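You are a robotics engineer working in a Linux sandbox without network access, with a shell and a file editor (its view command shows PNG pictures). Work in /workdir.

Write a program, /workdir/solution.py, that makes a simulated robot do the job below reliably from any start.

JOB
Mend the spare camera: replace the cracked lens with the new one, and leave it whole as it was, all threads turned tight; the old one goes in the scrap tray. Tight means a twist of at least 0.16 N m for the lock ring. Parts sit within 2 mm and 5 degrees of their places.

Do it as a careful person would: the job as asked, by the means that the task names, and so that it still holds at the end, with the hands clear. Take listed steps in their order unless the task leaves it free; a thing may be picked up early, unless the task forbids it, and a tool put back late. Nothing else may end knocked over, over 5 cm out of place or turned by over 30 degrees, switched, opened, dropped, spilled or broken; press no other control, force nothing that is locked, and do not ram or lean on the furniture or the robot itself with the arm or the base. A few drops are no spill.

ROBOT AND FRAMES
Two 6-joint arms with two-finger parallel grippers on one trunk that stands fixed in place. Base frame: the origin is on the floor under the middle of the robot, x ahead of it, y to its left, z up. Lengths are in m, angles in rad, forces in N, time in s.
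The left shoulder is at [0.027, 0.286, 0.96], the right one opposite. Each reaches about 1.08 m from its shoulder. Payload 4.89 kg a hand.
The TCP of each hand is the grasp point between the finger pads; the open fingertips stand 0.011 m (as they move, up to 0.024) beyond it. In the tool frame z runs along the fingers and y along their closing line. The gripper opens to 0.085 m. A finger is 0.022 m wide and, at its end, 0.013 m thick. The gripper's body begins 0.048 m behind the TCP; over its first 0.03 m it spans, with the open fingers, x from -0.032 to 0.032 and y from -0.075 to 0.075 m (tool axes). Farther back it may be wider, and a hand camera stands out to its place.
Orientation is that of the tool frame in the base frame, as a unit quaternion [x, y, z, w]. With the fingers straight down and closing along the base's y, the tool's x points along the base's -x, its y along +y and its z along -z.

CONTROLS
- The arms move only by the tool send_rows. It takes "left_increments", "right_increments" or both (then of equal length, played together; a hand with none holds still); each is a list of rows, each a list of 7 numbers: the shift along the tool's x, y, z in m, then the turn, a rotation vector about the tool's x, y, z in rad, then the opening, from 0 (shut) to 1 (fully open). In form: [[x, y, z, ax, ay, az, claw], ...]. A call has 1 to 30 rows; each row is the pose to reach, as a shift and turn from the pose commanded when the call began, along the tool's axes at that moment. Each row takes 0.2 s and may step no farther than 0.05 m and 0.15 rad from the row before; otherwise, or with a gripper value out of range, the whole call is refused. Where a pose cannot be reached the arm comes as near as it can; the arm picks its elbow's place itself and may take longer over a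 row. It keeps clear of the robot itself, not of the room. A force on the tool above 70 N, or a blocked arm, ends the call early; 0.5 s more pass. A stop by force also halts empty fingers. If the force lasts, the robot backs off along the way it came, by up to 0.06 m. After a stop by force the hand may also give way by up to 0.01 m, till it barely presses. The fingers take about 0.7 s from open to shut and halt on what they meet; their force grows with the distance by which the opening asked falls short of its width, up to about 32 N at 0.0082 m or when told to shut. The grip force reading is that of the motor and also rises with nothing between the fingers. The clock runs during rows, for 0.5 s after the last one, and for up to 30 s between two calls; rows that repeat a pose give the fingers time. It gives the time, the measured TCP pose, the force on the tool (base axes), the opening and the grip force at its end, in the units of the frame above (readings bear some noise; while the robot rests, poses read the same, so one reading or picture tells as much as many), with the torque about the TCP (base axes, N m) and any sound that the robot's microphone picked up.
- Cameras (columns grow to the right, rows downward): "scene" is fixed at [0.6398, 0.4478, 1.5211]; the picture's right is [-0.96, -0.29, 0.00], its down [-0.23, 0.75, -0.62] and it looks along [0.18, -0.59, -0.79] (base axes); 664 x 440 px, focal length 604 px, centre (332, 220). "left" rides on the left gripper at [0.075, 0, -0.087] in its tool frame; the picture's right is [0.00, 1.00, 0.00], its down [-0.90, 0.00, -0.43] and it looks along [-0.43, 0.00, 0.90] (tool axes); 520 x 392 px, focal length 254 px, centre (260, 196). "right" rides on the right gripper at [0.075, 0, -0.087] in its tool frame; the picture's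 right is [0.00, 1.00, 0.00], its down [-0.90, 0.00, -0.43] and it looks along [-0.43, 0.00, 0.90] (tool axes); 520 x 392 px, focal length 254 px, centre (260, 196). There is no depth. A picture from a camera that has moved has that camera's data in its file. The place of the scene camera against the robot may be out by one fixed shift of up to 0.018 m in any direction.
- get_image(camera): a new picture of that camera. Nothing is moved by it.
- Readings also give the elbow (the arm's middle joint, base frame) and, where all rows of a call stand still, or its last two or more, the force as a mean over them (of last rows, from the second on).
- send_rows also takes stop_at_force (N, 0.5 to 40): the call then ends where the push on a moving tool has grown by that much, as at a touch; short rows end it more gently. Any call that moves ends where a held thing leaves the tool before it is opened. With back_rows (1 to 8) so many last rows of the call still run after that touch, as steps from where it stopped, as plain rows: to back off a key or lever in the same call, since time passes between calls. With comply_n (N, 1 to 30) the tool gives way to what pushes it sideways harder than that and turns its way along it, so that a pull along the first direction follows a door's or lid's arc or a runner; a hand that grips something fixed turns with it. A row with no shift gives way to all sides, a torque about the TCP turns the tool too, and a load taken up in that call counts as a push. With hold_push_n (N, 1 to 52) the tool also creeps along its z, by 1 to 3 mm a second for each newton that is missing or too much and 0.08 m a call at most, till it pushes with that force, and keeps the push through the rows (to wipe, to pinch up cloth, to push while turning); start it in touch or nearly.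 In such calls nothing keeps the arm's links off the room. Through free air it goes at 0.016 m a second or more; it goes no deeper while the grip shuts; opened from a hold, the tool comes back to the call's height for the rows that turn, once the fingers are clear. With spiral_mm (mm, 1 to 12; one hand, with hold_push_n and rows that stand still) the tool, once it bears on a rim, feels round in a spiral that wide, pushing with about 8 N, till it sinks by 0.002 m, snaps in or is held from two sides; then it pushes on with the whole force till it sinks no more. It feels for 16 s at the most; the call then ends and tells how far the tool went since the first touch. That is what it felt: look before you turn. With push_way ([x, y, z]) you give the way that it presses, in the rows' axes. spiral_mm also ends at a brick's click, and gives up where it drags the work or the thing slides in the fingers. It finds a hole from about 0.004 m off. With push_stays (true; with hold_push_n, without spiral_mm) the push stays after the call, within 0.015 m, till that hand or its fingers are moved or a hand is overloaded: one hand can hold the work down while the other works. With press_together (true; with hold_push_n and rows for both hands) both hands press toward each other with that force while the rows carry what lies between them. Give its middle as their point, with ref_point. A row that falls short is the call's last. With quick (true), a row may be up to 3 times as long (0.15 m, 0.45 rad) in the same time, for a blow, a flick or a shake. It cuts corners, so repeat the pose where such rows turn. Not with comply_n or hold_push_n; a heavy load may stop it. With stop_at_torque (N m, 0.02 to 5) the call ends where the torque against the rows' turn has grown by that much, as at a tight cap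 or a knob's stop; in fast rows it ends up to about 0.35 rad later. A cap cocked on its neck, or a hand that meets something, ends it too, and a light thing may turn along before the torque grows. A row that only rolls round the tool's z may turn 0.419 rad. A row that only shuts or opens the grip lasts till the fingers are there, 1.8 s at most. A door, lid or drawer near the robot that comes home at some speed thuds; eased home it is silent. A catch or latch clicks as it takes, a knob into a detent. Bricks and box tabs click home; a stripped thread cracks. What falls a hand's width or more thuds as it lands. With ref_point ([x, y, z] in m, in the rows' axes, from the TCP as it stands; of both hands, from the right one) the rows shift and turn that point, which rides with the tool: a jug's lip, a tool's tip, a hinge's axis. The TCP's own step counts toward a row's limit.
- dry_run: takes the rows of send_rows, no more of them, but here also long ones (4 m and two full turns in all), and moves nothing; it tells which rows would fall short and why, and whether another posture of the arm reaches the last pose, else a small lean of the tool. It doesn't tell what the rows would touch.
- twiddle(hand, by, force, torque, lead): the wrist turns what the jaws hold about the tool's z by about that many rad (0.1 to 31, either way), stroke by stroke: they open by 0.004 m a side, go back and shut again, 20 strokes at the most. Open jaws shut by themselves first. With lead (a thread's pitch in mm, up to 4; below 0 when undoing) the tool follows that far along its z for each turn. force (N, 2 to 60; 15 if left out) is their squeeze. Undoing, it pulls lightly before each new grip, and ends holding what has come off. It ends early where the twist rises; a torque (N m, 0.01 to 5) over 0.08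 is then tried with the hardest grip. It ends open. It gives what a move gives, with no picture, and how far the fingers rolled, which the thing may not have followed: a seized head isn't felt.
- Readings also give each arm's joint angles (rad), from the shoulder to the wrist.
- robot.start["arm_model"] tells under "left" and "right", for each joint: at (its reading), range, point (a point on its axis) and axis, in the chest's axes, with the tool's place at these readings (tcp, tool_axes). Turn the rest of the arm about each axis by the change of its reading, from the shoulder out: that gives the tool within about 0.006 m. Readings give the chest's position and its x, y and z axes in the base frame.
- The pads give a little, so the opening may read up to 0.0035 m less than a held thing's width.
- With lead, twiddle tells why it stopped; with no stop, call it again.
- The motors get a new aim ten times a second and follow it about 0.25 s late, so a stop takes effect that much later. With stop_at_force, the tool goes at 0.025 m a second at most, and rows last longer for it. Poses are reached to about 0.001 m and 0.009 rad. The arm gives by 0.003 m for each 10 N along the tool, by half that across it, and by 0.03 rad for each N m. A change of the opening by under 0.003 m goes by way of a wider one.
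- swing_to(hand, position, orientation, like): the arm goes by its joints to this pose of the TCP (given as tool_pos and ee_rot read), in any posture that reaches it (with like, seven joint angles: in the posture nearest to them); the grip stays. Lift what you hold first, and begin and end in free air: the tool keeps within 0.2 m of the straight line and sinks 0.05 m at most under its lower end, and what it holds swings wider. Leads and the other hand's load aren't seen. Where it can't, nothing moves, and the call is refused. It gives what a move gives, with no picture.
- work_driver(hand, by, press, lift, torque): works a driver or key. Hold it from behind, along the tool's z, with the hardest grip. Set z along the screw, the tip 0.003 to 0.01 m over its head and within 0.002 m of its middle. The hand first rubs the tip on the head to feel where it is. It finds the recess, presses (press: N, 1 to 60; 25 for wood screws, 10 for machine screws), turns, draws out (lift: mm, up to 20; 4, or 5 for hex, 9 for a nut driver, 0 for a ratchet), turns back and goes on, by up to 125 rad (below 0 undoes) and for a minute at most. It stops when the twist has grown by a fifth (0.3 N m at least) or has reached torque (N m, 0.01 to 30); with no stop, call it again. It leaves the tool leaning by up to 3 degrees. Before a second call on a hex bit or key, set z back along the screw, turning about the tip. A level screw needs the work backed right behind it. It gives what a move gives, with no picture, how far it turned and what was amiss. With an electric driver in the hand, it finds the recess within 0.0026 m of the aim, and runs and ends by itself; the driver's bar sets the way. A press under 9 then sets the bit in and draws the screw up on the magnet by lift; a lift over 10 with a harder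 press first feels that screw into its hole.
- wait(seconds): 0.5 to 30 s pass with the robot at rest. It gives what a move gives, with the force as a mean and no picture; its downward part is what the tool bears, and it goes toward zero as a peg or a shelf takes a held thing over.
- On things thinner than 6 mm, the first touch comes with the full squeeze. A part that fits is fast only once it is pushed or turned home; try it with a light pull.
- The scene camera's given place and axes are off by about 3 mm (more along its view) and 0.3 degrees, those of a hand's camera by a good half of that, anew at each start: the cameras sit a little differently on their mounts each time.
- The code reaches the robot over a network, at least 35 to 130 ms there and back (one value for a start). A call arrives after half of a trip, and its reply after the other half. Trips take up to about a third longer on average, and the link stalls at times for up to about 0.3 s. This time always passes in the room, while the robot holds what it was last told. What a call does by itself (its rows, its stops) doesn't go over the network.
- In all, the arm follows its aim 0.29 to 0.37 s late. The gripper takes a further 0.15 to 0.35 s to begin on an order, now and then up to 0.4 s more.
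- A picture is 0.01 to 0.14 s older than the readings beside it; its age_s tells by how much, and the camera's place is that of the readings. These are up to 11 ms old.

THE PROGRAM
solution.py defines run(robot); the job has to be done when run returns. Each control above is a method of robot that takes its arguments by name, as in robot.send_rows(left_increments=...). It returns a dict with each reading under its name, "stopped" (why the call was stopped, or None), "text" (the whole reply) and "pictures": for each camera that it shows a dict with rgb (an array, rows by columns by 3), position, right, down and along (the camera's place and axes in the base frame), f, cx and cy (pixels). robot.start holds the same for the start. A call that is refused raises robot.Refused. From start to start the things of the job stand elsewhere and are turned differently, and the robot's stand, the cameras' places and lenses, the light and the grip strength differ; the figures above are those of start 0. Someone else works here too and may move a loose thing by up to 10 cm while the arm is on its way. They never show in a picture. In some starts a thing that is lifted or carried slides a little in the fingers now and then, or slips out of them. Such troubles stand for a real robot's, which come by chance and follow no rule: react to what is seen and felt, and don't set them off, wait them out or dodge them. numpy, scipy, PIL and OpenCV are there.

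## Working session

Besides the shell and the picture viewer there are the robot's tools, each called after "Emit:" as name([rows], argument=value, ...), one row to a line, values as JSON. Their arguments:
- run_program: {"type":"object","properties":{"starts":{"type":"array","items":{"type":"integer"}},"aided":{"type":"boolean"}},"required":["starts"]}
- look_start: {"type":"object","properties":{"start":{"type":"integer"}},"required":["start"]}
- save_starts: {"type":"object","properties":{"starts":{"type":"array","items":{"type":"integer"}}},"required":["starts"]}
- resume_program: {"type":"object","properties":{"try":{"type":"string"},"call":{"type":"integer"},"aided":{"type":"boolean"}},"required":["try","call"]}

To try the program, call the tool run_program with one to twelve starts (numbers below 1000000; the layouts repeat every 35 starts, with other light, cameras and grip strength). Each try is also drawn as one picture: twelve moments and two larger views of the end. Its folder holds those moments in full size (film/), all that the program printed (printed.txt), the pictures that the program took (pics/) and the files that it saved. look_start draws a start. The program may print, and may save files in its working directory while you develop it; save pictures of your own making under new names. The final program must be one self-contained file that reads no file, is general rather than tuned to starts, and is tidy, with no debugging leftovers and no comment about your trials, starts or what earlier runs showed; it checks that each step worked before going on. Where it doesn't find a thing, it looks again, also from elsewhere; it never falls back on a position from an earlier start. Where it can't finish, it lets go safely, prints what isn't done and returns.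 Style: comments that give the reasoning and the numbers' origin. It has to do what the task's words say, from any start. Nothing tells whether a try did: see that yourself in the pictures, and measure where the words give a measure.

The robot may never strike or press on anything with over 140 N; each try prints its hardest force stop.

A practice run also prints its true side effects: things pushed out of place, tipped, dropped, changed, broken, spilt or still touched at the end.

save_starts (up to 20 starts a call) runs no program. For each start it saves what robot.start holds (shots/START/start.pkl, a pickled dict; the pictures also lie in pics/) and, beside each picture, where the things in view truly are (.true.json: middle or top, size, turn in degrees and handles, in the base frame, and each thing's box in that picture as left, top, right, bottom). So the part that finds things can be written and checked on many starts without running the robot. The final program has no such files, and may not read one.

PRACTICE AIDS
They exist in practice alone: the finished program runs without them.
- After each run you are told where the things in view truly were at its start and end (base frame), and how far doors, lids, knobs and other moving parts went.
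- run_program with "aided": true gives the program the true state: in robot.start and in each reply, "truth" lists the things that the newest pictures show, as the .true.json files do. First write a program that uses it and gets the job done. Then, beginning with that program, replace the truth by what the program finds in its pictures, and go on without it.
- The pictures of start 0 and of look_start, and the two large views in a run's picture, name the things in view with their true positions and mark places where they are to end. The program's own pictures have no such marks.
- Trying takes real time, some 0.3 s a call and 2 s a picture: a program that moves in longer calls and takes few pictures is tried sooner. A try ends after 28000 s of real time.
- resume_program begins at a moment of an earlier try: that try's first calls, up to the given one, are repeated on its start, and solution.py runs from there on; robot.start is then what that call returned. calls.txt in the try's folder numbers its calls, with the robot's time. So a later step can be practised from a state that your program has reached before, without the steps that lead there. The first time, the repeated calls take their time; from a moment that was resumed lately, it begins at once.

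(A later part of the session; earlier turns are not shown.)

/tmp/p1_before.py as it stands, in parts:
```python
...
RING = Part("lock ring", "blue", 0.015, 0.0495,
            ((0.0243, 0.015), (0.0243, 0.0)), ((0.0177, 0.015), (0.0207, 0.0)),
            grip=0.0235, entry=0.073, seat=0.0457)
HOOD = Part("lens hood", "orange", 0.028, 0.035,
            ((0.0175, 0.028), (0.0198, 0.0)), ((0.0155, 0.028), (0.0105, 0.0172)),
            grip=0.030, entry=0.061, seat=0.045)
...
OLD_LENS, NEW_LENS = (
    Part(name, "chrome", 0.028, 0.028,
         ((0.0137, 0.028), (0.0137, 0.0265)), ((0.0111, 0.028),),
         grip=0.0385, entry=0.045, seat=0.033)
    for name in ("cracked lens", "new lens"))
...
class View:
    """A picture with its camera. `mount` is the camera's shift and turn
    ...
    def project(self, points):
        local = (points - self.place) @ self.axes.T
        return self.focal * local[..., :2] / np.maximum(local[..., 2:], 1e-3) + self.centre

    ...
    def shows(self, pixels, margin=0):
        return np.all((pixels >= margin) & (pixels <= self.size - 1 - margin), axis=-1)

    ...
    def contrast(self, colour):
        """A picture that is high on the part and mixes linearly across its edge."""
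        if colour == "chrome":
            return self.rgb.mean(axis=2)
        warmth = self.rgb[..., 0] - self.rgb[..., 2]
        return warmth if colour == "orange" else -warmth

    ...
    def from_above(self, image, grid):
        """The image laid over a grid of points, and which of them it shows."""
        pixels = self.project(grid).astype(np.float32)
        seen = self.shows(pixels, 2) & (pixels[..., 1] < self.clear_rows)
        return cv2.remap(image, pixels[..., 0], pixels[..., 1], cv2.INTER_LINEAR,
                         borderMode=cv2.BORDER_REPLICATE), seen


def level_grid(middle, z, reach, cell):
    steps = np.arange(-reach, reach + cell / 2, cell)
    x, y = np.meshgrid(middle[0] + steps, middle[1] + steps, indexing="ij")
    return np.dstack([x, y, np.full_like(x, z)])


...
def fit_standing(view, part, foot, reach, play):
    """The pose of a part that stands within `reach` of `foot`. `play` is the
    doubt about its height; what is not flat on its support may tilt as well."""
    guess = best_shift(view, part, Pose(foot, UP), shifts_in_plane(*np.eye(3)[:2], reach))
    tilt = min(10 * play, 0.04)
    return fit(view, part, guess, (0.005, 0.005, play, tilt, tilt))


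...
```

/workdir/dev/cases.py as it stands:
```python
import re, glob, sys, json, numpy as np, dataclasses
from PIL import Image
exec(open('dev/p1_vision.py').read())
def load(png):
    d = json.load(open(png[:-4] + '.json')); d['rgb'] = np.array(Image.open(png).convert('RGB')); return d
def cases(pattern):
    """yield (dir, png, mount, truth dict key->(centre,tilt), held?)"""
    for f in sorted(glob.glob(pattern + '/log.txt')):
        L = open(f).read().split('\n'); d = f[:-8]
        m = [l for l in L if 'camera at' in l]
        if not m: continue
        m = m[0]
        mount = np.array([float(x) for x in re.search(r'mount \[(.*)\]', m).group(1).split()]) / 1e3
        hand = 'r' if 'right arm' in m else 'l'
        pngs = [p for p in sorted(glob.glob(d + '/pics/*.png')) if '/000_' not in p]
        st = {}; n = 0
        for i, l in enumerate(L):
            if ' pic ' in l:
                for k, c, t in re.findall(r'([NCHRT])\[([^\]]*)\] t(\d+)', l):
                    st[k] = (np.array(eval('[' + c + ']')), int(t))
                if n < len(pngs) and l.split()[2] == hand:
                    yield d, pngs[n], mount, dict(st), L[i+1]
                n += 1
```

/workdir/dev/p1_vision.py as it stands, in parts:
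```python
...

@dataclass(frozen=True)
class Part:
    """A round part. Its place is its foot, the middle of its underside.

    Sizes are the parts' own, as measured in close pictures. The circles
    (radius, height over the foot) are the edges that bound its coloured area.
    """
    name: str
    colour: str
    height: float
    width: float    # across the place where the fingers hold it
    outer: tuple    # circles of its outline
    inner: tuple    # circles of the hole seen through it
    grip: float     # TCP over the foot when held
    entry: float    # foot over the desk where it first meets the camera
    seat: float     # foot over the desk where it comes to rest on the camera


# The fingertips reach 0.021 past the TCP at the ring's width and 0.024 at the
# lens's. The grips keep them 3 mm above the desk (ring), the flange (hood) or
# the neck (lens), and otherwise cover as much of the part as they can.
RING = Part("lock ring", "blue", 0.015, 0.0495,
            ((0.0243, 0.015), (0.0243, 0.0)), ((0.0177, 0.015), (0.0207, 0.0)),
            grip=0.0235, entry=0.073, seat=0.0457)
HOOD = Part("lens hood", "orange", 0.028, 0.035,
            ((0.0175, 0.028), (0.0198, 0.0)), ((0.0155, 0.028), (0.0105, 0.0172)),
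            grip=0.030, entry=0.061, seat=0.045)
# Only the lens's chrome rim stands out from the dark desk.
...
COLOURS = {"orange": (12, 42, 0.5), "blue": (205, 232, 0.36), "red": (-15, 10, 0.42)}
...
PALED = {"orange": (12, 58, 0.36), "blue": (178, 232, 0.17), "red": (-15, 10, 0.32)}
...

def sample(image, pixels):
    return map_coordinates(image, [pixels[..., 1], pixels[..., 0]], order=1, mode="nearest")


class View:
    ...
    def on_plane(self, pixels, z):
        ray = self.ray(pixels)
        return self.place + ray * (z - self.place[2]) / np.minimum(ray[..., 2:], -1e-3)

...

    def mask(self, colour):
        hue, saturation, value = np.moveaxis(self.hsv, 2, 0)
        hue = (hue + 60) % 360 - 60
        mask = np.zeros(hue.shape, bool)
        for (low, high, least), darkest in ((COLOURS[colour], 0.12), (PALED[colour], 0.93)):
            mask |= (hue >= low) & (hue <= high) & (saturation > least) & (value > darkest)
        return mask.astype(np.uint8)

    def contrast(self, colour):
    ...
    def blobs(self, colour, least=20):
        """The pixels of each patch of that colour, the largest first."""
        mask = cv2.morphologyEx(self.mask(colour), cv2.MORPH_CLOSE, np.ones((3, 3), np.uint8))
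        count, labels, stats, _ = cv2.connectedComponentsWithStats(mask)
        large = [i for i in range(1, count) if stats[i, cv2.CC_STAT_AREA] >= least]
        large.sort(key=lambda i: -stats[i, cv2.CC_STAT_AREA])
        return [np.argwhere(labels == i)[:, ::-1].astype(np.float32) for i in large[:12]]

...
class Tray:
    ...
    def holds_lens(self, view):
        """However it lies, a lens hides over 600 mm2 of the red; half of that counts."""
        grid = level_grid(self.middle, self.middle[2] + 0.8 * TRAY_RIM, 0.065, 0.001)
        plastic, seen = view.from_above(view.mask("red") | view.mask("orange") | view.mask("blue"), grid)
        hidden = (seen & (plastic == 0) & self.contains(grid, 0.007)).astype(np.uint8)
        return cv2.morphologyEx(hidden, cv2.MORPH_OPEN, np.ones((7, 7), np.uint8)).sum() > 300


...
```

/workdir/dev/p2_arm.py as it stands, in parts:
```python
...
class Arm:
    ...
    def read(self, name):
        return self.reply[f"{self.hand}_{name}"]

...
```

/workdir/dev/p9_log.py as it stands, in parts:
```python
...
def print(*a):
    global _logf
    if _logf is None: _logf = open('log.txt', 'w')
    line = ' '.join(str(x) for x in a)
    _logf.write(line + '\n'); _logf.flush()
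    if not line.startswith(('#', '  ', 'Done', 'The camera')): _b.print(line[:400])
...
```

Emit:
run_program(starts=[41,39,50], aided=true)

```text
start 41: the program ran to its end; ended at 751 s after 332 calls; force stops 0; side effects: none; picture: runs/023_start41/film.png
truly, at the start (base frame, m): new lens middle [0.927, -0.235, 0.764], turned -6.0 degrees; lens hood middle [0.88, -0.14, 0.809], turned -90.0 degrees; lock ring middle [0.88, -0.14, 0.799], turned -90.0 degrees; cracked lens middle [0.88, -0.14, 0.797], turned -90.0 degrees; scrap tray top [0.91, 0.03, 0.754], turned -90.0 degrees
truly, at the end (base frame, m): new lens middle [0.927, -0.235, 0.764], turned -6.0 degrees; lens hood middle [0.779, -0.143, 0.764], turned -101.0 degrees; lock ring middle [0.793, -0.028, 0.757], turned -81.0 degrees; cracked lens middle [0.787, -0.227, 0.764], turned -108.0 degrees; scrap tray top [0.91, 0.03, 0.754], turned -90.0 degrees; scrap tray middle [0.91, 0.03, 0.761], turned -90.0 degrees; keyboard middle [1.11, -0.01, 0.763], turned -87.0 degrees
STATE lock ring 0 [1. 0. 8.] 0
STATE lock ring 1 [ 4.  0. 26.] 90
STATE lock ring 2 [-0. -1.  8.] 180
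STATE lock ring 3 [ 2.  1. 26.] 90
STATE lock ring 4 [-0. -1.  8.] 0
STATE lens hood 0 [-2.  0. 15.] 0
STATE lens hood 1 [-2.  1. 20.] 95
STATE lens hood 2 [ 1. -1. 15.] 180
STATE lens hood 3 [-2. -3. 20.] 95
STATE lens hood 4 [-0. -2. 15.] 0
STATE cracked lens 0 [-1. -1. 15.] 0
STATE cracked lens 1 [-1. -1. 15.] 90
STATE cracked lens 2 [-0. -1. 15.] 180
STATE cracked lens 3 [-0. -2. 15.] 90
STATE cracked lens 4 [-0. -1. 15.] 0

start 39: the program ran to its end; ended at 733 s after 334 calls; force stops 0; side effects: none; picture: runs/023_start39/film.png
truly, at the start (base frame, m): new lens middle [0.724, -0.151, 0.764], turned -165.0 degrees; lens hood middle [0.73, -0.04, 0.809], turned -90.0 degrees; lock ring middle [0.73, -0.04, 0.799], turned -90.0 degrees; cracked lens middle [0.73, -0.04, 0.797], turned -90.0 degrees; scrap tray top [0.76, 0.13, 0.754], turned -90.0 degrees; scrap tray middle [0.76, 0.13, 0.761], turned -90.0 degrees; keyboard middle [0.96, 0.09, 0.763], turned -87.0 degrees
truly, at the end (base frame, m): new lens middle [0.724, -0.151, 0.764], turned -165.0 degrees; lens hood middle [0.631, -0.042, 0.764], turned -98.0 degrees; lock ring middle [0.642, 0.071, 0.757], turned -101.0 degrees; cracked lens middle [0.643, -0.145, 0.764], turned -74.0 degrees; scrap tray top [0.76, 0.13, 0.754], turned -90.0 degrees; computer mouse middle [0.92, -0.215, 0.769], turned -82.0 degrees; scrap tray middle [0.76, 0.13, 0.761], turned -90.0 degrees; servo battery box middle [1.025, -0.245, 0.76], turned -90.0 degrees; keyboard middle [0.96, 0.09, 0.763], turned -87.0 degrees; white wire middle [0.95, -0.45, 0.754]
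STATE lock ring 0 [-1.  1.  7.] 0
STATE lock ring 1 [-1.  0. 25.] 90
STATE lock ring 2 [-1. -2.  7.] 180
STATE lock ring 3 [ 0.  2. 25.] 90
STATE lock ring 4 [-1.  1.  7.] 0
STATE lens hood 0 [ 1. -1. 14.] 0
STATE lens hood 1 [-4.  2. 19.] 95
STATE lens hood 2 [ 0. -1. 14.] 180
STATE lens hood 3 [-2. -2. 19.] 95
STATE lens hood 4 [-2. -3. 14.] 0
STATE cracked lens 0 [-1. -1. 14.] 0
STATE cracked lens 1 [ 2.  2. 14.] 90
STATE cracked lens 2 [-1.  1. 14.] 180
STATE cracked lens 3 [-2. -2. 14.] 91
STATE cracked lens 4 [ 0. -1. 14.] 0

start 50: the program ran to its end; ended at 681 s after 315 calls; force stops 0; side effects: none; picture: runs/023_start50/film.png
truly, at the start (base frame, m): new lens middle [0.852, -0.154, 0.764], turned -80.0 degrees; lens hood middle [0.88, -0.04, 0.809], turned -90.0 degrees; lock ring middle [0.88, -0.04, 0.799], turned -90.0 degrees; cracked lens middle [0.88, -0.04, 0.797], turned -90.0 degrees; scrap tray top [0.91, 0.13, 0.754], turned -90.0 degrees; scrap tray middle [0.91, 0.13, 0.761], turned -90.0 degrees
truly, at the end (base frame, m): new lens middle [0.852, -0.154, 0.764], turned -80.0 degrees; lens hood middle [0.783, -0.001, 0.764], turned -18.0 degrees; lock ring middle [0.781, -0.085, 0.757], turned -79.0 degrees; cracked lens middle [0.793, 0.095, 0.764], turned -116.0 degrees; scrap tray top [0.91, 0.13, 0.754], turned -90.0 degrees; scrap tray middle [0.91, 0.13, 0.761], turned -90.0 degrees; keyboard middle [1.11, 0.09, 0.763], turned -87.0 degrees; computer mouse middle [1.07, -0.215, 0.769], turned -82.0 degrees
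STATE lock ring 0 [-1. -0.  7.] 0
STATE lock ring 1 [  0. -29.   7.] 0
STATE lock ring 2 [ -3. -47.   7.] 0
STATE lock ring 3 [-3. -7.  7.] 0
STATE lock ring 4 [  8. -59.   7.] 0
STATE lens hood 0 [ 0.  1. 14.] 0
STATE lens hood 1 [ -1. -46.  14.] 0
STATE lens hood 2 [-9. 40. 14.] 180
STATE lens hood 3 [110. -20.  14.] 0
STATE lens hood 4 [ 63. -11.  14.] 0
STATE cracked lens 0 [ 0. -1. 14.] 0
STATE cracked lens 1 [-2.  1. 14.] 90
STATE cracked lens 2 [ 1. -0. 14.] 180
STATE cracked lens 3 [ 1. -0. 14.] 90
STATE cracked lens 4 [ 0. -0. 14.] 0
```

```bash
cd /workdir && grep -A16 "STATE lock ring 0" runs/023_start50/log.txt | cut -c1-260; grep -A12 "STATE lock ring 0" runs/023_start41/log.txt | cut -c1-200
cat > dev/shots.py <<'E'
exec(open('dev/cases.py').read())
def shots(pattern):
    for d,png,mount,st,nxt in cases(pattern):
        if nxt.startswith('  SHOT'):
            m=re.match(r'  SHOT (.*) (\d) (\d) \[(.*)\] (\d+)',nxt)
            if m: yield d,png,mount,m.group(1),int(m.group(2)),int(m.group(3)),np.array([float(x) for x in m.group(4).split()]),int(m.group(5))
E
cat > dev/x.py <<'E'
exec(open('dev/shots.py').read())
rows={}
for d,png,mount,name,i,k,c,t in shots('runs/023_start[34]*'):
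    if i>2: continue
    v=View(load(png),mount); x,y=v.project(c).astype(int)
    im=np.pad(v.rgb,((60,60),(60,60),(0,0)))
    rows.setdefault((name,d),[]).append(im[y+5:y+115,x+5:x+115])
im=np.vstack([np.hstack(r) for k,r in sorted(rows.items())])
Image.fromarray(im.astype(np.uint8)).resize((int(im.shape[1]*1.6),int(im.shape[0]*1.6)),Image.BICUBIC).save('dev/m.png')
E
python3 dev/x.py
```

```text
STATE lock ring 0 [-1. -0.  7.] 0
#39 se r t174 789.9,55.1,861.1 F-0,0,0 w69.9  
#40 se r t177 790.1,55.4,813.4 F0,1,0 w69.9 sf6.0 
#41 se r t180 789.1,56.5,778.2 F0,0,-0 w69.9 sf3.0 
#42 se r t183 789.1,56.5,778.2 F0,1,1 w49.9  
#43 se r t185 790.8,54.5,858.6 F-0,0,-0 w49.9  
#44 se r t188 789.8,73.1,860.4 F-1,0,0 w49.9  right hand out of reach, approached as far as the arm can: row 8 (row 8: joint 3 at its end (1 is at the shoulder); short by 0.003 m and 0.122 rad)
#45 se r t189 788.7,72.9,860.0 F0,-0,-1 w59.7  
#46 se r t191 790.8,71.3,859.9 F0,-0,-0 w85.3  right hand out of reach, approached as far as the arm can: row 1 (row 1: joint 3 at its end (1 is at the shoulder); short by 0.005 m and 0.07 rad)
#47 pic r R[0.79,0.039,0.757] t0 y-90.0
  SHOT lock ring 1 0 [0.79  0.039 0.757] 0
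#48 se r t195 790.3,67.5,859.4 F0,0,0 w85.3  
#49 pic r 
  SHOT lock ring 1 1 [0.79  0.039 0.757] 0
#50 se r t198 792.1,98.0,859.0 F0,-1,-0 w85.3  
#51 pic r 
  SHOT lock ring 1 2 [0.79  0.039 0.757] 0
STATE lock ring 0 [1. 0. 8.] 0
#39 se r t171 828.4,-307.0,858.6 F-0,-0,0 w69.9  
#40 se r t174 828.0,-307.6,812.3 F0,0,-0 w69.9 sf6.0 
#41 se r t177 826.5,-307.2,778.1 F-0,0,0 w69.9 sf3.0 
#42 se r t179 826.6,-307.4,778.2 F1,0,0 w50.0  
#43 se r t182 827.9,-308.4,860.0 F0,-0,-0 w50.0  
#44 se r t185 826.7,-275.0,859.3 F0,1,-0 w50.0  
#45 se r t188 826.4,-275.3,794.4 F-0,0,0 w50.0 sf6.0 
#46 se r t190 826.4,-275.3,786.5 F0,0,1 w50.0 sf3.0 row 7: TOUCH
#47 se r t192 826.4,-275.3,786.5 F0,-0,0 w60.2  
#48 se r t194 826.2,-275.1,859.7 F0,-1,-0 w60.2  
#49 se r t198 901.5,-296.4,859.3 F-1,0,-1 w85.1  
#50 pic r R[0.83,-0.296,0.775] t90 y0.0
```

View /workdir/dev/m.png

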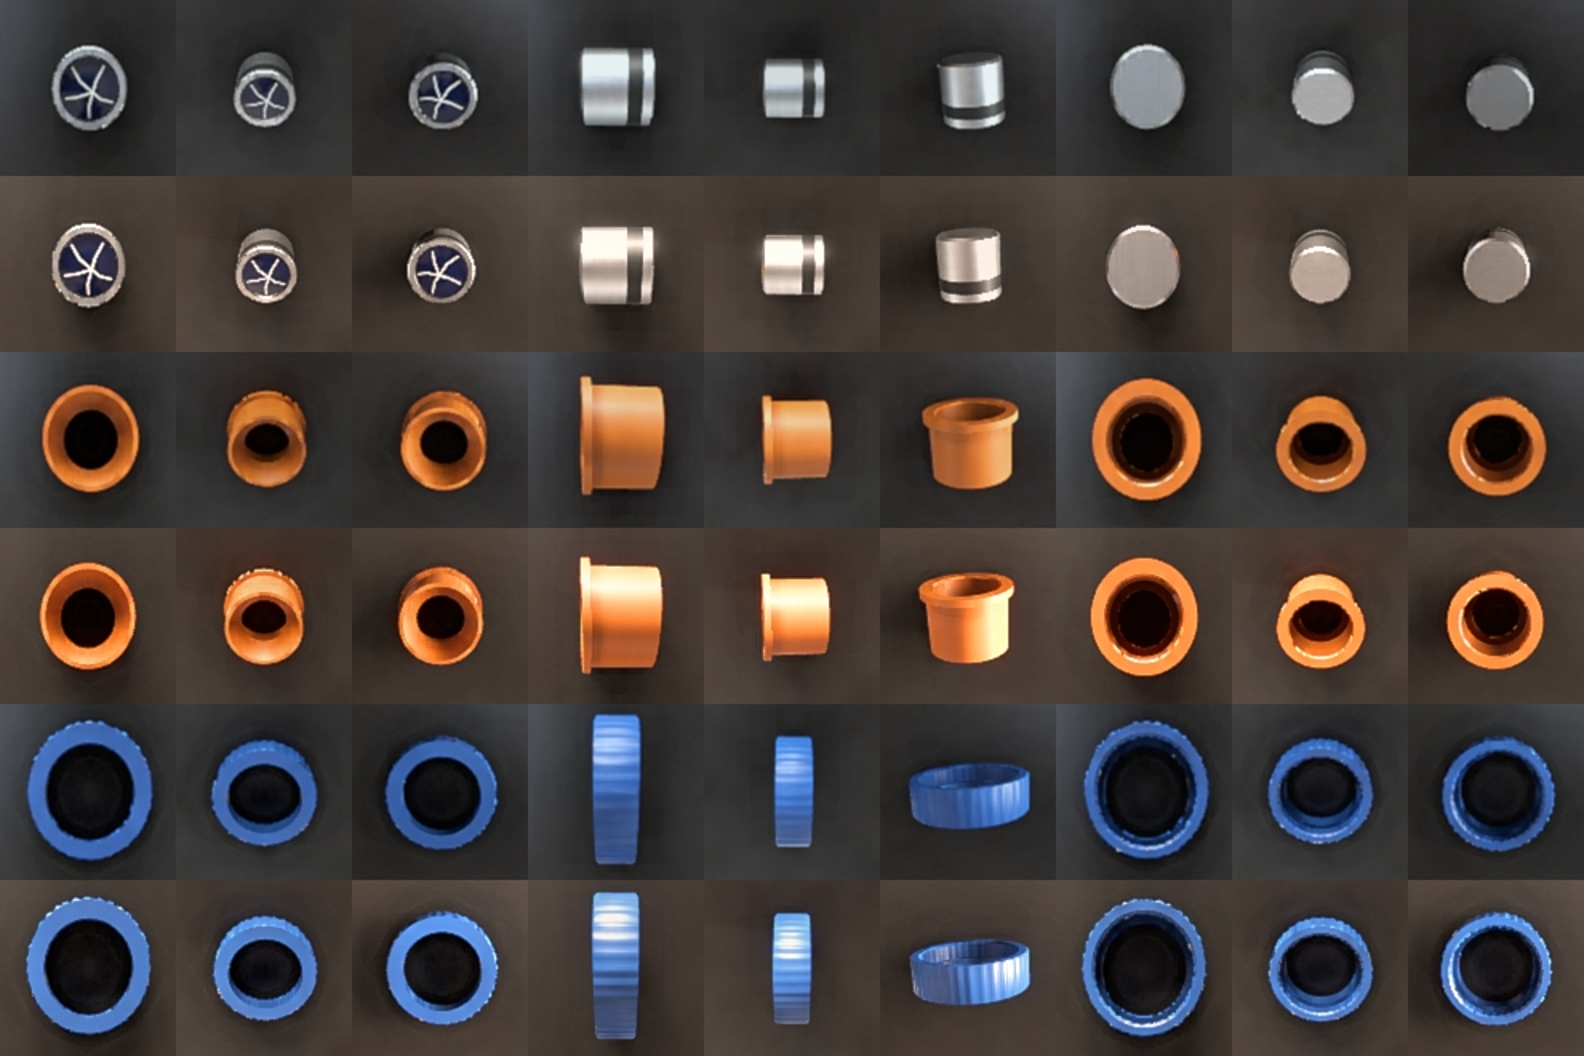

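```bash
cd /workdir && cat > dev/x.py <<'E'
exec(open('dev/shots.py').read())
P={p.name:p for p in (RING,HOOD,OLD_LENS)}
def flip(p): return replace(p,outer=tuple((r,p.height-h) for r,h in p.outer),inner=tuple((r,p.height-h) for r,h in p.inner))
RING2=replace(RING,inner=((0.0177,0.015),(0.0177,0.0077),(0.0207,0.0)))
import collections
g=collections.defaultdict(list)
def top(view,part,near,rot=0):
    grid=level_grid(near,0.75+0.02,0.045,0.0005)
    image,seen=view.from_above(view.contrast(part.colour),grid)
    level=np.median(image); 
    mask=(image>level+0.3*(np.percentile(image,97)-level)).astype(np.uint8)
    mask=cv2.morphologyEx(mask,cv2.MORPH_OPEN,np.ones((2,2),np.uint8))
    pts=grid[mask>0][:,:2].astype(np.float32)
    c=pts.mean(0); pts=(pts-c)*1000
    rect=cv2.minAreaRect(pts); fill=cv2.contourArea(cv2.convexHull(pts))/np.prod(rect[1])
    out=[]
    for q in range(4):
        a=np.radians(rect[2]+90*q); d=pts@[np.cos(a),np.sin(a)]
        out.append((int(np.sum(d<np.percentile(d,0.5)+4)/4),int(np.degrees(a))%360))
    return (c+np.array(rect[0])/1000),round(fill,2),sorted(out)[::-1][:3]
for d,png,mount,name,i,k,c,t in shots('runs/023_start*'):
    part=P[name]; v=View(load(png),mount)
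    if not v.shows(v.project(c),50): continue
    if part is not OLD_LENS and k>0:
        foot=np.append(c[:2],0.75)
        qs=[fit_standing(v,p,foot,0.005,0.00005).quality for p in ((part,flip(part)) if part is HOOD else (part,flip(part),RING2,flip(RING2)))]
        g[(name,round(t/90)*90,k)].append(qs)
    if k==0 and np.linalg.norm((v.place-c)[:2])<0.01:
        m,fill,out=top(v,part,c); print(d[-2:],name,t,((m-c[:2])*1e3).round(1),fill,out if 45<t<135 else '')
for k in sorted(g): a=np.array(g[k]); print(k,len(a),a.min(0).round(2),a.max(0).round(2))
E
python3 dev/x.py
```

```text
39 lock ring 0 [1.1 0.6] 0.79 
39 lock ring 90 [0.5 0.5] 0.95 [(216, 270), (216, 90), (74, 180)]
39 lock ring 180 [0.8 0.8] 0.79 
39 lock ring 90 [0.5 1.3] 0.98 [(219, 90), (216, 270), (66, 180)]
39 lock ring 0 [0.6 1.3] 0.79 
39 lens hood 0 [0.7 1.3] 0.8 
39 lens hood 95 [0.3 2.1] 0.9 [(164, 87), (131, 267), (119, 357)]
39 lens hood 180 [0.7 0.7] 0.79 
39 lens hood 95 [ 0.8 -1. ] 0.91 [(171, 270), (135, 90), (85, 180)]
39 lens hood 0 [1.2 0.2] 0.8 
39 cracked lens 0 [-15. -15.] 0.72 
39 cracked lens 90 [-10.9 -18.8] 0.62 [(40, 150), (37, 240), (35, 330)]
39 cracked lens 180 [-13.4 -19.8] 0.78 
39 cracked lens 91 [-11.9 -18.4] 0.71 [(64, 326), (42, 236), (38, 56)]
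39 cracked lens 0 [-15.9 -16.4] 0.69 
41 lock ring 0 [ 0.7 -0. ] 0.8 
41 lock ring 90 [ 0.5 -0. ] 0.96 [(209, 270), (179, 90), (68, 0)]
41 lock ring 180 [1.5 0.3] 0.79 
41 lock ring 90 [ 1.2 -0.2] 0.94 [(222, 270), (190, 90), (69, 180)]
41 lock ring 0 [ 1.5 -0. ] 0.8 
41 lens hood 0 [ 1.2 -0.3] 0.79 
41 lens hood 95 [1.  1.6] 0.9 [(137, 88), (112, 268), (97, 178)]
41 lens hood 180 [ 1.5 -0.3] 0.8 
41 lens hood 95 [ 1. -1.] 0.9 [(116, 270), (100, 180), (96, 90)]
41 lens hood 0 [ 1.7 -0.3] 0.79 
41 cracked lens 0 [-17.8 -16. ] 0.86 
41 cracked lens 90 [ 0.7 -0. ] 0.97 [(110, 90), (108, 270), (105, 0)]
41 cracked lens 180 [ 1.5 -0.5] 0.81 
41 cracked lens 90 [ 1.3 -0.2] 0.96 [(113, 270), (103, 90), (102, 0)]
41 cracked lens 0 [-17.7 -16. ] 0.85 
50 lock ring 0 [1.  0.9] 0.79 
50 lens hood 0 [1. 1.] 0.81 
50 cracked lens 0 [0.8 0.5] 0.81 
50 cracked lens 90 [0.5 0.5] 0.97 [(118, 270), (98, 0), (90, 180)]
50 cracked lens 180 [0.5 0.5] 0.81 
50 cracked lens 90 [0.8 0.3] 0.97 [(110, 0), (95, 270), (95, 90)]
50 cracked lens 0 [-18.7 -13.8] 0.67 
('lens hood', 0, 1) 8 [0.82 0.36] [0.98 0.47]
('lens hood', 0, 2) 8 [0.86 0.39] [1.   0.55]
('lens hood', 90, 1) 4 [0.17 0.15] [0.26 0.29]
('lens hood', 90, 2) 4 [0.12 0.12] [0.23 0.18]
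('lens hood', 180, 1) 3 [0.42 0.63] [0.47 0.77]
('lens hood', 180, 2) 3 [0.44 0.75] [0.53 0.89]
('lock ring', 0, 1) 9 [0.8  0.57 0.92 0.48] [0.99 0.94 1.   0.94]
('lock ring', 0, 2) 9 [0.76 0.58 0.92 0.73] [0.96 0.84 1.   0.84]
('lock ring', 90, 1) 4 [0.08 0.   0.08 0.  ] [0.15 0.13 0.15 0.13]
('lock ring', 90, 2) 4 [0.12 0.1  0.09 0.1 ] [0.16 0.14 0.17 0.14]
('lock ring', 180, 1) 2 [0.51 0.92 0.43 0.87] [0.56 0.93 0.56 0.93]
('lock ring', 180, 2) 2 [0.56 0.92 0.54 0.85] [0.62 0.94 0.6  0.85]
```

```bash
cd /workdir && python3 - <<'E'
p='dev/p1_vision.py'; s=open(p).read()
s=s.replace("""    seat: float     # foot over the desk where it comes to rest on the camera

""","""    seat: float     # foot over the desk where it comes to rest on the camera

    @property
    def diagonal(self):
        return np.hypot(self.width, self.height)

    def upturned(self):
        outer, inner = (tuple((radius, self.height - height) for radius, height in circles)
                        for circles in (self.outer, self.inner))
        return replace(self, outer=outer, inner=inner)

""")
s=s.replace("""            ((0.0243, 0.015), (0.0243, 0.0)), ((0.0177, 0.015), (0.0207, 0.0)),
""","""            ((0.0243, 0.015), (0.0243, 0.0)), ((0.0177, 0.015), (0.0177, 0.0077), (0.0207, 0.0)),
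""")
s=s.replace("""    def mask(self, colour):
        hue, saturation, value = np.moveaxis(self.hsv, 2, 0)
        hue = (hue + 60) % 360 - 60
        mask = np.zeros(hue.shape, bool)
        for (low, high, least), darkest in ((COLOURS[colour], 0.12), (PALED[colour], 0.93)):
            mask |= (hue >= low) & (hue <= high) & (saturation > least) & (value > darkest)
        return mask.astype(np.uint8)
""","""    def mask(self, *colours):
        hue, saturation, value = np.moveaxis(self.hsv, 2, 0)
        hue = (hue + 60) % 360 - 60
        mask = np.zeros(hue.shape, bool)
        for colour in colours:
            for (low, high, least), darkest in ((COLOURS[colour], 0.12), (PALED[colour], 0.93)):
                mask |= (hue >= low) & (hue <= high) & (saturation > least) & (value > darkest)
        return mask.astype(np.uint8)
""")
s=s.replace('view.from_above(view.mask("red") | view.mask("orange") | view.mask("blue"), grid)','view.from_above(view.mask(*COLOURS), grid)')
s=s.replace('''@dataclass
class Tray:''','''def square(size):
    return np.ones((size, size), np.uint8)


def fallen_pixels(view, earlier, part, z):
    """The pixel at the middle of each patch that may be the part, however it lies
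    about height z. A lens has no colour to go by, but it is brighter than what an
    `earlier` view from the same place shows there."""
    grid = level_grid(view.on_plane(view.centre, z), z, 0.40, 0.002)
    if part.colour == "chrome":
        now, seen = view.from_above(view.contrast("chrome"), grid)
        then, _ = earlier.from_above(earlier.contrast("chrome"), grid)
        plastic = view.from_above(view.mask(*COLOURS), grid)[0]
        plastic |= earlier.from_above(earlier.mask("orange", "blue"), grid)[0]
        # The views agree to a cell or two; 25 grey levels are more than a shadow makes.
        mask = np.uint8(now - cv2.dilate(then, square(3)) > 25) * (1 - cv2.dilate(plastic, square(3)))
    else:
        mask, seen = view.from_above(view.mask(part.colour), grid)
    mask = cv2.morphologyEx(cv2.morphologyEx(mask, cv2.MORPH_OPEN, square(2)), cv2.MORPH_CLOSE, square(5))
    count, labels = cv2.connectedComponents(mask)
    pixels = []
    for label in range(1, count):
        patch = labels == label
        points = grid[patch][:, :2].astype(np.float32)
        middle, radius = cv2.minEnclosingCircle(points)
        # A patch that touches the picture's border may be any size.
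        if (0.5 < 2 * radius / part.diagonal < 1.4 and len(points) > 45
                and seen[cv2.dilate(np.uint8(patch), square(3)) > 0].all()):
            pixels.append(view.project(np.array([*middle, z])))
    return pixels


def resting_pose(view, part, near):
    """Seen from straight above on bare desk: the point under the part's middle,
    and where its top points if it lies on its side, else None."""
    grid = level_grid(near, near[2] + 0.02, 0.06, 0.001)
    image, seen = view.from_above(view.contrast(part.colour), grid)
    image = cv2.morphologyEx(image, cv2.MORPH_TOPHAT, square(55)) * seen    # less the glare
    bright = image > 0.45 * np.percentile(image, 98)
    # Closing bridges the lens's black band.
    _, labels = cv2.connectedComponents(cv2.morphologyEx(np.uint8(bright), cv2.MORPH_CLOSE, square(9)))
    close = bright & (np.linalg.norm((grid - near)[..., :2], axis=2) < 0.03)
    if close.sum() < 100:
        return None, None
    patch = bright & (labels == np.bincount(labels[close]).argmax())
    points = (grid[patch] - near)[:, :2].astype(np.float32) * 1000
    middle, sides, degrees = cv2.minAreaRect(points)
    middle = near + np.append(middle, 0) / 1000
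    # A disc fills 79 % of its box, a cylinder on its side 90 % or more.
    if cv2.contourArea(cv2.convexHull(points)) < 0.855 * np.prod(sides):
        return middle, None
    # The last 7 mm are fullest at the foot: the hood has its flange there, the lens no band.
    ways = Rotation.from_euler("z", degrees + 90 * np.arange(4)[:, None], degrees=True).apply([1, 0, 0])
    along = ways[:, :2] @ points.T
    fullness = (along < np.percentile(along, 1, axis=1, keepdims=True) + 7) @ image[patch]
    return middle, ways[fullness.argmax()]


@dataclass
class Tray:''')
s=s.replace("np.ones((3, 3), np.uint8))\n        count, labels, stats","square(3))\n        count, labels, stats")
s=s.replace("cv2.MORPH_OPEN, np.ones((7, 7), np.uint8))","cv2.MORPH_OPEN, square(7))")
a=s.index("def square(size):"); b=s.index("def fallen_pixels")
blk=s[a:b]; s=s[:a]+s[b:]
s=s.replace("def sample(image, pixels):",blk+"def sample(image, pixels):")
open(p,'w').write(s)
E
cat > dev/x.py <<'E'
exec(open('dev/shots.py').read())
P={p.name:p for p in (RING,HOOD,OLD_LENS)}
rng=np.random.default_rng(0)
for d,png,mount,name,i,k,c,t in shots('runs/023_start*'):
    part=P[name]; v=View(load(png),mount,228)
    if k==0 and np.linalg.norm((v.place-c)[:2])<0.01:
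        out=[]
        for rot in (0,20,45):
            # turn the world about the part, so that the grid meets it at another angle
            R=Rotation.from_euler('z',rot,degrees=True); w=View(load(png),mount,228)
            w.place=c+R.apply(w.place-c); w.axes=R.apply(w.axes)
            m,top=resting_pose(w,part,np.append(c[:2]+rng.normal(0,0.004,2),0.75))
            out.append((np.linalg.norm((m-c)[:2]*1e3).round(1).item(),None if top is None else int(round(np.degrees(np.arctan2(top[1],top[0]))-rot))%360))
        print(d[-2:],name,i,t,out)
E
python3 dev/x.py
```

```text
39 lock ring 0 0 [(0.5, None), (0.6, None), (0.6, None)]
39 lock ring 1 90 [(0.4, 270), (0.3, 268), (0.3, 90)]
39 lock ring 2 180 [(0.2, None), (0.4, None), (0.4, None)]
39 lock ring 3 90 [(1.2, 270), (0.4, 268), (0.8, 270)]
39 lock ring 4 0 [(0.4, None), (0.8, None), (0.5, None)]
39 lens hood 0 0 [(0.7, None), (0.7, None), (0.8, None)]
39 lens hood 1 95 [(1.9, 90), (1.6, 87), (1.6, 87)]
39 lens hood 2 180 [(0.7, None), (0.6, None), (0.5, None)]
39 lens hood 3 95 [(1.3, 270), (1.6, 271), (1.7, 270)]
39 lens hood 4 0 [(0.9, None), (0.8, None), (0.8, None)]
39 cracked lens 0 0 [(0.3, None), (0.5, None), (0.6, None)]
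39 cracked lens 1 90 [(0.7, 0), (0.4, 0), (0.5, 0)]
39 cracked lens 2 180 [(1.1, None), (1.0, None), (0.7, None)]
39 cracked lens 3 91 [(0.2, 0), (0.2, 1), (0.1, 270)]
39 cracked lens 4 0 [(0.5, None), (0.7, None), (0.6, None)]
41 lock ring 0 0 [(0.4, None), (0.6, None), (0.6, None)]
41 lock ring 1 90 [(0.4, 270), (0.8, 268), (0.7, 270)]
41 lock ring 2 180 [(0.9, None), (1.0, None), (1.4, None)]
41 lock ring 3 90 [(0.7, 270), (0.9, 270), (0.9, 270)]
41 lock ring 4 0 [(1.4, None), (1.3, None), (0.9, None)]
41 lens hood 0 0 [(0.9, None), (0.8, None), (1.0, None)]
41 lens hood 1 95 [(1.1, 90), (1.3, 88), (1.4, 180)]
41 lens hood 2 180 [(1.2, None), (1.5, None), (1.4, None)]
41 lens hood 3 95 [(1.2, 180), (2.0, 273), (2.3, 274)]
41 lens hood 4 0 [(1.6, None), (1.5, None), (1.3, None)]
41 cracked lens 0 0 [(0.4, None), (1.1, None), (1.0, None)]
41 cracked lens 1 90 [(0.5, 0), (0.3, 0), (0.3, 0)]
41 cracked lens 2 180 [(1.4, None), (1.3, None), (1.6, None)]
41 cracked lens 3 90 [(0.7, 0), (0.9, 1), (0.8, 0)]
41 cracked lens 4 0 [(1.1, None), (1.1, None), (1.4, None)]
50 lock ring 2 0 [(0.4, None), (0.5, None), (0.6, None)]
50 lens hood 1 0 [(0.6, None), (0.6, None), (0.5, None)]
50 cracked lens 0 0 [(0.4, None), (0.4, None), (0.4, None)]
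50 cracked lens 1 90 [(0.5, 0), (0.1, 0), (0.4, 0)]
50 cracked lens 2 180 [(0.5, None), (0.2, None), (0.5, None)]
50 cracked lens 3 90 [(0.6, 0), (0.3, 1), (0.5, 0)]
50 cracked lens 4 0 [(0.9, None), (0.6, None), (0.7, None)]
```

```bash
cd /workdir && python3 - <<'E'
p='dev/p1_vision.py'; s=open(p).read()
s=s.replace('''    # The last 7 mm are fullest at the foot: the hood has its flange there, the lens no band.
''','''    # The last 6 mm are fuller at the ends than at the sides, and fuller at the foot
    # than at the top: the hood has its flange there, and the lens no band.
''')
s=s.replace('''    fullness = (along < np.percentile(along, 1, axis=1, keepdims=True) + 7) @ image[patch]
    return middle, ways[fullness.argmax()]''','''    fullness = np.sum(along < np.percentile(along, 1, axis=1, keepdims=True) + 6, axis=1)
    return middle, ways[np.argmax(fullness - 0.6 * np.roll(fullness, 2))]''')
s=s.replace("bright = image > 0.45 * np.percentile(image, 98)","bright = image > 0.35 * np.percentile(image, 98)")
open(p,'w').write(s)
E
sed -i 's/for rot in (0,20,45)/for rot in (0,10,20,30,45,60)/' dev/x.py; python3 dev/x.py | awk '$5>45 && $5<135 || !/None.*None.*None.*None.*None.*None/' | sed 's/([0-9.]*, //g; s/)//g'
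```

```text
39 lock ring 1 90 [90, 269, 88, 269, 90, 269]
39 lock ring 3 90 [270, 89, 90, 269, 90, 269]
39 lens hood 1 95 [90, 88, 88, 88, 87, 88]
39 lens hood 3 95 [270, 271, 271, 271, 270, 271]
39 cracked lens 1 90 [0, 89, 90, 90, 0, 90]
39 cracked lens 3 91 [270, 270, 271, 271, 270, 270]
41 lock ring 1 90 [270, 269, 268, 270, 270, 271]
41 lock ring 3 90 [270, 270, 270, 270, 270, 269]
41 lens hood 1 95 [180, 178, 178, 177, 180, 176]
41 lens hood 3 95 [180, 184, 183, 182, 180, 183]
41 cracked lens 1 90 [0, 0, 0, 0, 0, 0]
41 cracked lens 3 90 [0, 1, 1, 1, 0, 0]
50 cracked lens 1 90 [0, 0, 359, 359, 90, 1]
50 cracked lens 3 90 [270, 270, 1, 1, 270, 0]
```

```bash
cd /workdir && python3 - <<'E'
p='dev/p1_vision.py'; s=open(p).read()
a=s.index("    # The last 6 mm are fuller"); b=s.index("@dataclass\nclass Tray:")
s=s[:a]+'''    ways = Rotation.from_euler("z", degrees + 90 * np.arange(4)[:, None], degrees=True).apply([1, 0, 0])
    along = ways[:, :2] @ points.T
    if part.colour == "chrome":
        # The black band lies from 3.5 to 8.5 mm under the lens's top.
        depths = along.max(axis=1)[:, None] - ways[:, :2] @ np.moveaxis(grid - near, 2, 0)[:2].reshape(2, -1) * 1000
        inside = (labels == labels[patch][0]).ravel()
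        rim, band, barrel = (np.array([image.ravel()[inside & (np.abs(depth - at) < 1.5)].mean() for depth in depths])
                             for at in (2, 6, 12))
        return middle, ways[np.argmax(np.minimum(rim, barrel) / band)]
    # The hood is widest at its flange. The ring's two faces look alike from here.
    widths = [np.ptp(along[i - 1][along[i] < along[i].min() + 5]) for i in range(4)]
    return middle, ways[np.argmax(widths)]


'''+s[b:]
open(p,'w').write(s)
E
python3 dev/x.py | awk '$5>45 && $5<135 || !/None.*None.*None.*None.*None.*None/' | sed 's/([0-9.]*, //g; s/)//g'
```

```text
39 lock ring 1 90 [90, 269, 88, 269, 90, 89]
39 lock ring 3 90 [270, 89, 90, 89, 90, 89]
39 lens hood 1 95 [90, 88, 88, 88, 87, 88]
39 lens hood 3 95 [270, 271, 271, 271, 270, 271]
39 cracked lens 1 90 [90, 89, 90, 90, 90, 90]
39 cracked lens 3 91 [270, 270, 271, 271, 270, 270]
41 lock ring 1 90 [270, 269, 268, 270, 270, 271]
41 lock ring 3 90 [270, 270, 270, 270, 90, 269]
41 lens hood 1 95 [90, 88, 88, 87, 90, 86]
41 lens hood 3 95 [270, 274, 273, 272, 270, 273]
41 cracked lens 1 90 [90, 90, 90, 90, 90, 90]
41 cracked lens 3 90 [270, 271, 271, 271, 270, 270]
50 cracked lens 1 90 [90, 90, 89, 89, 90, 91]
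50 cracked lens 3 90 [270, 270, 271, 271, 270, 270]
```

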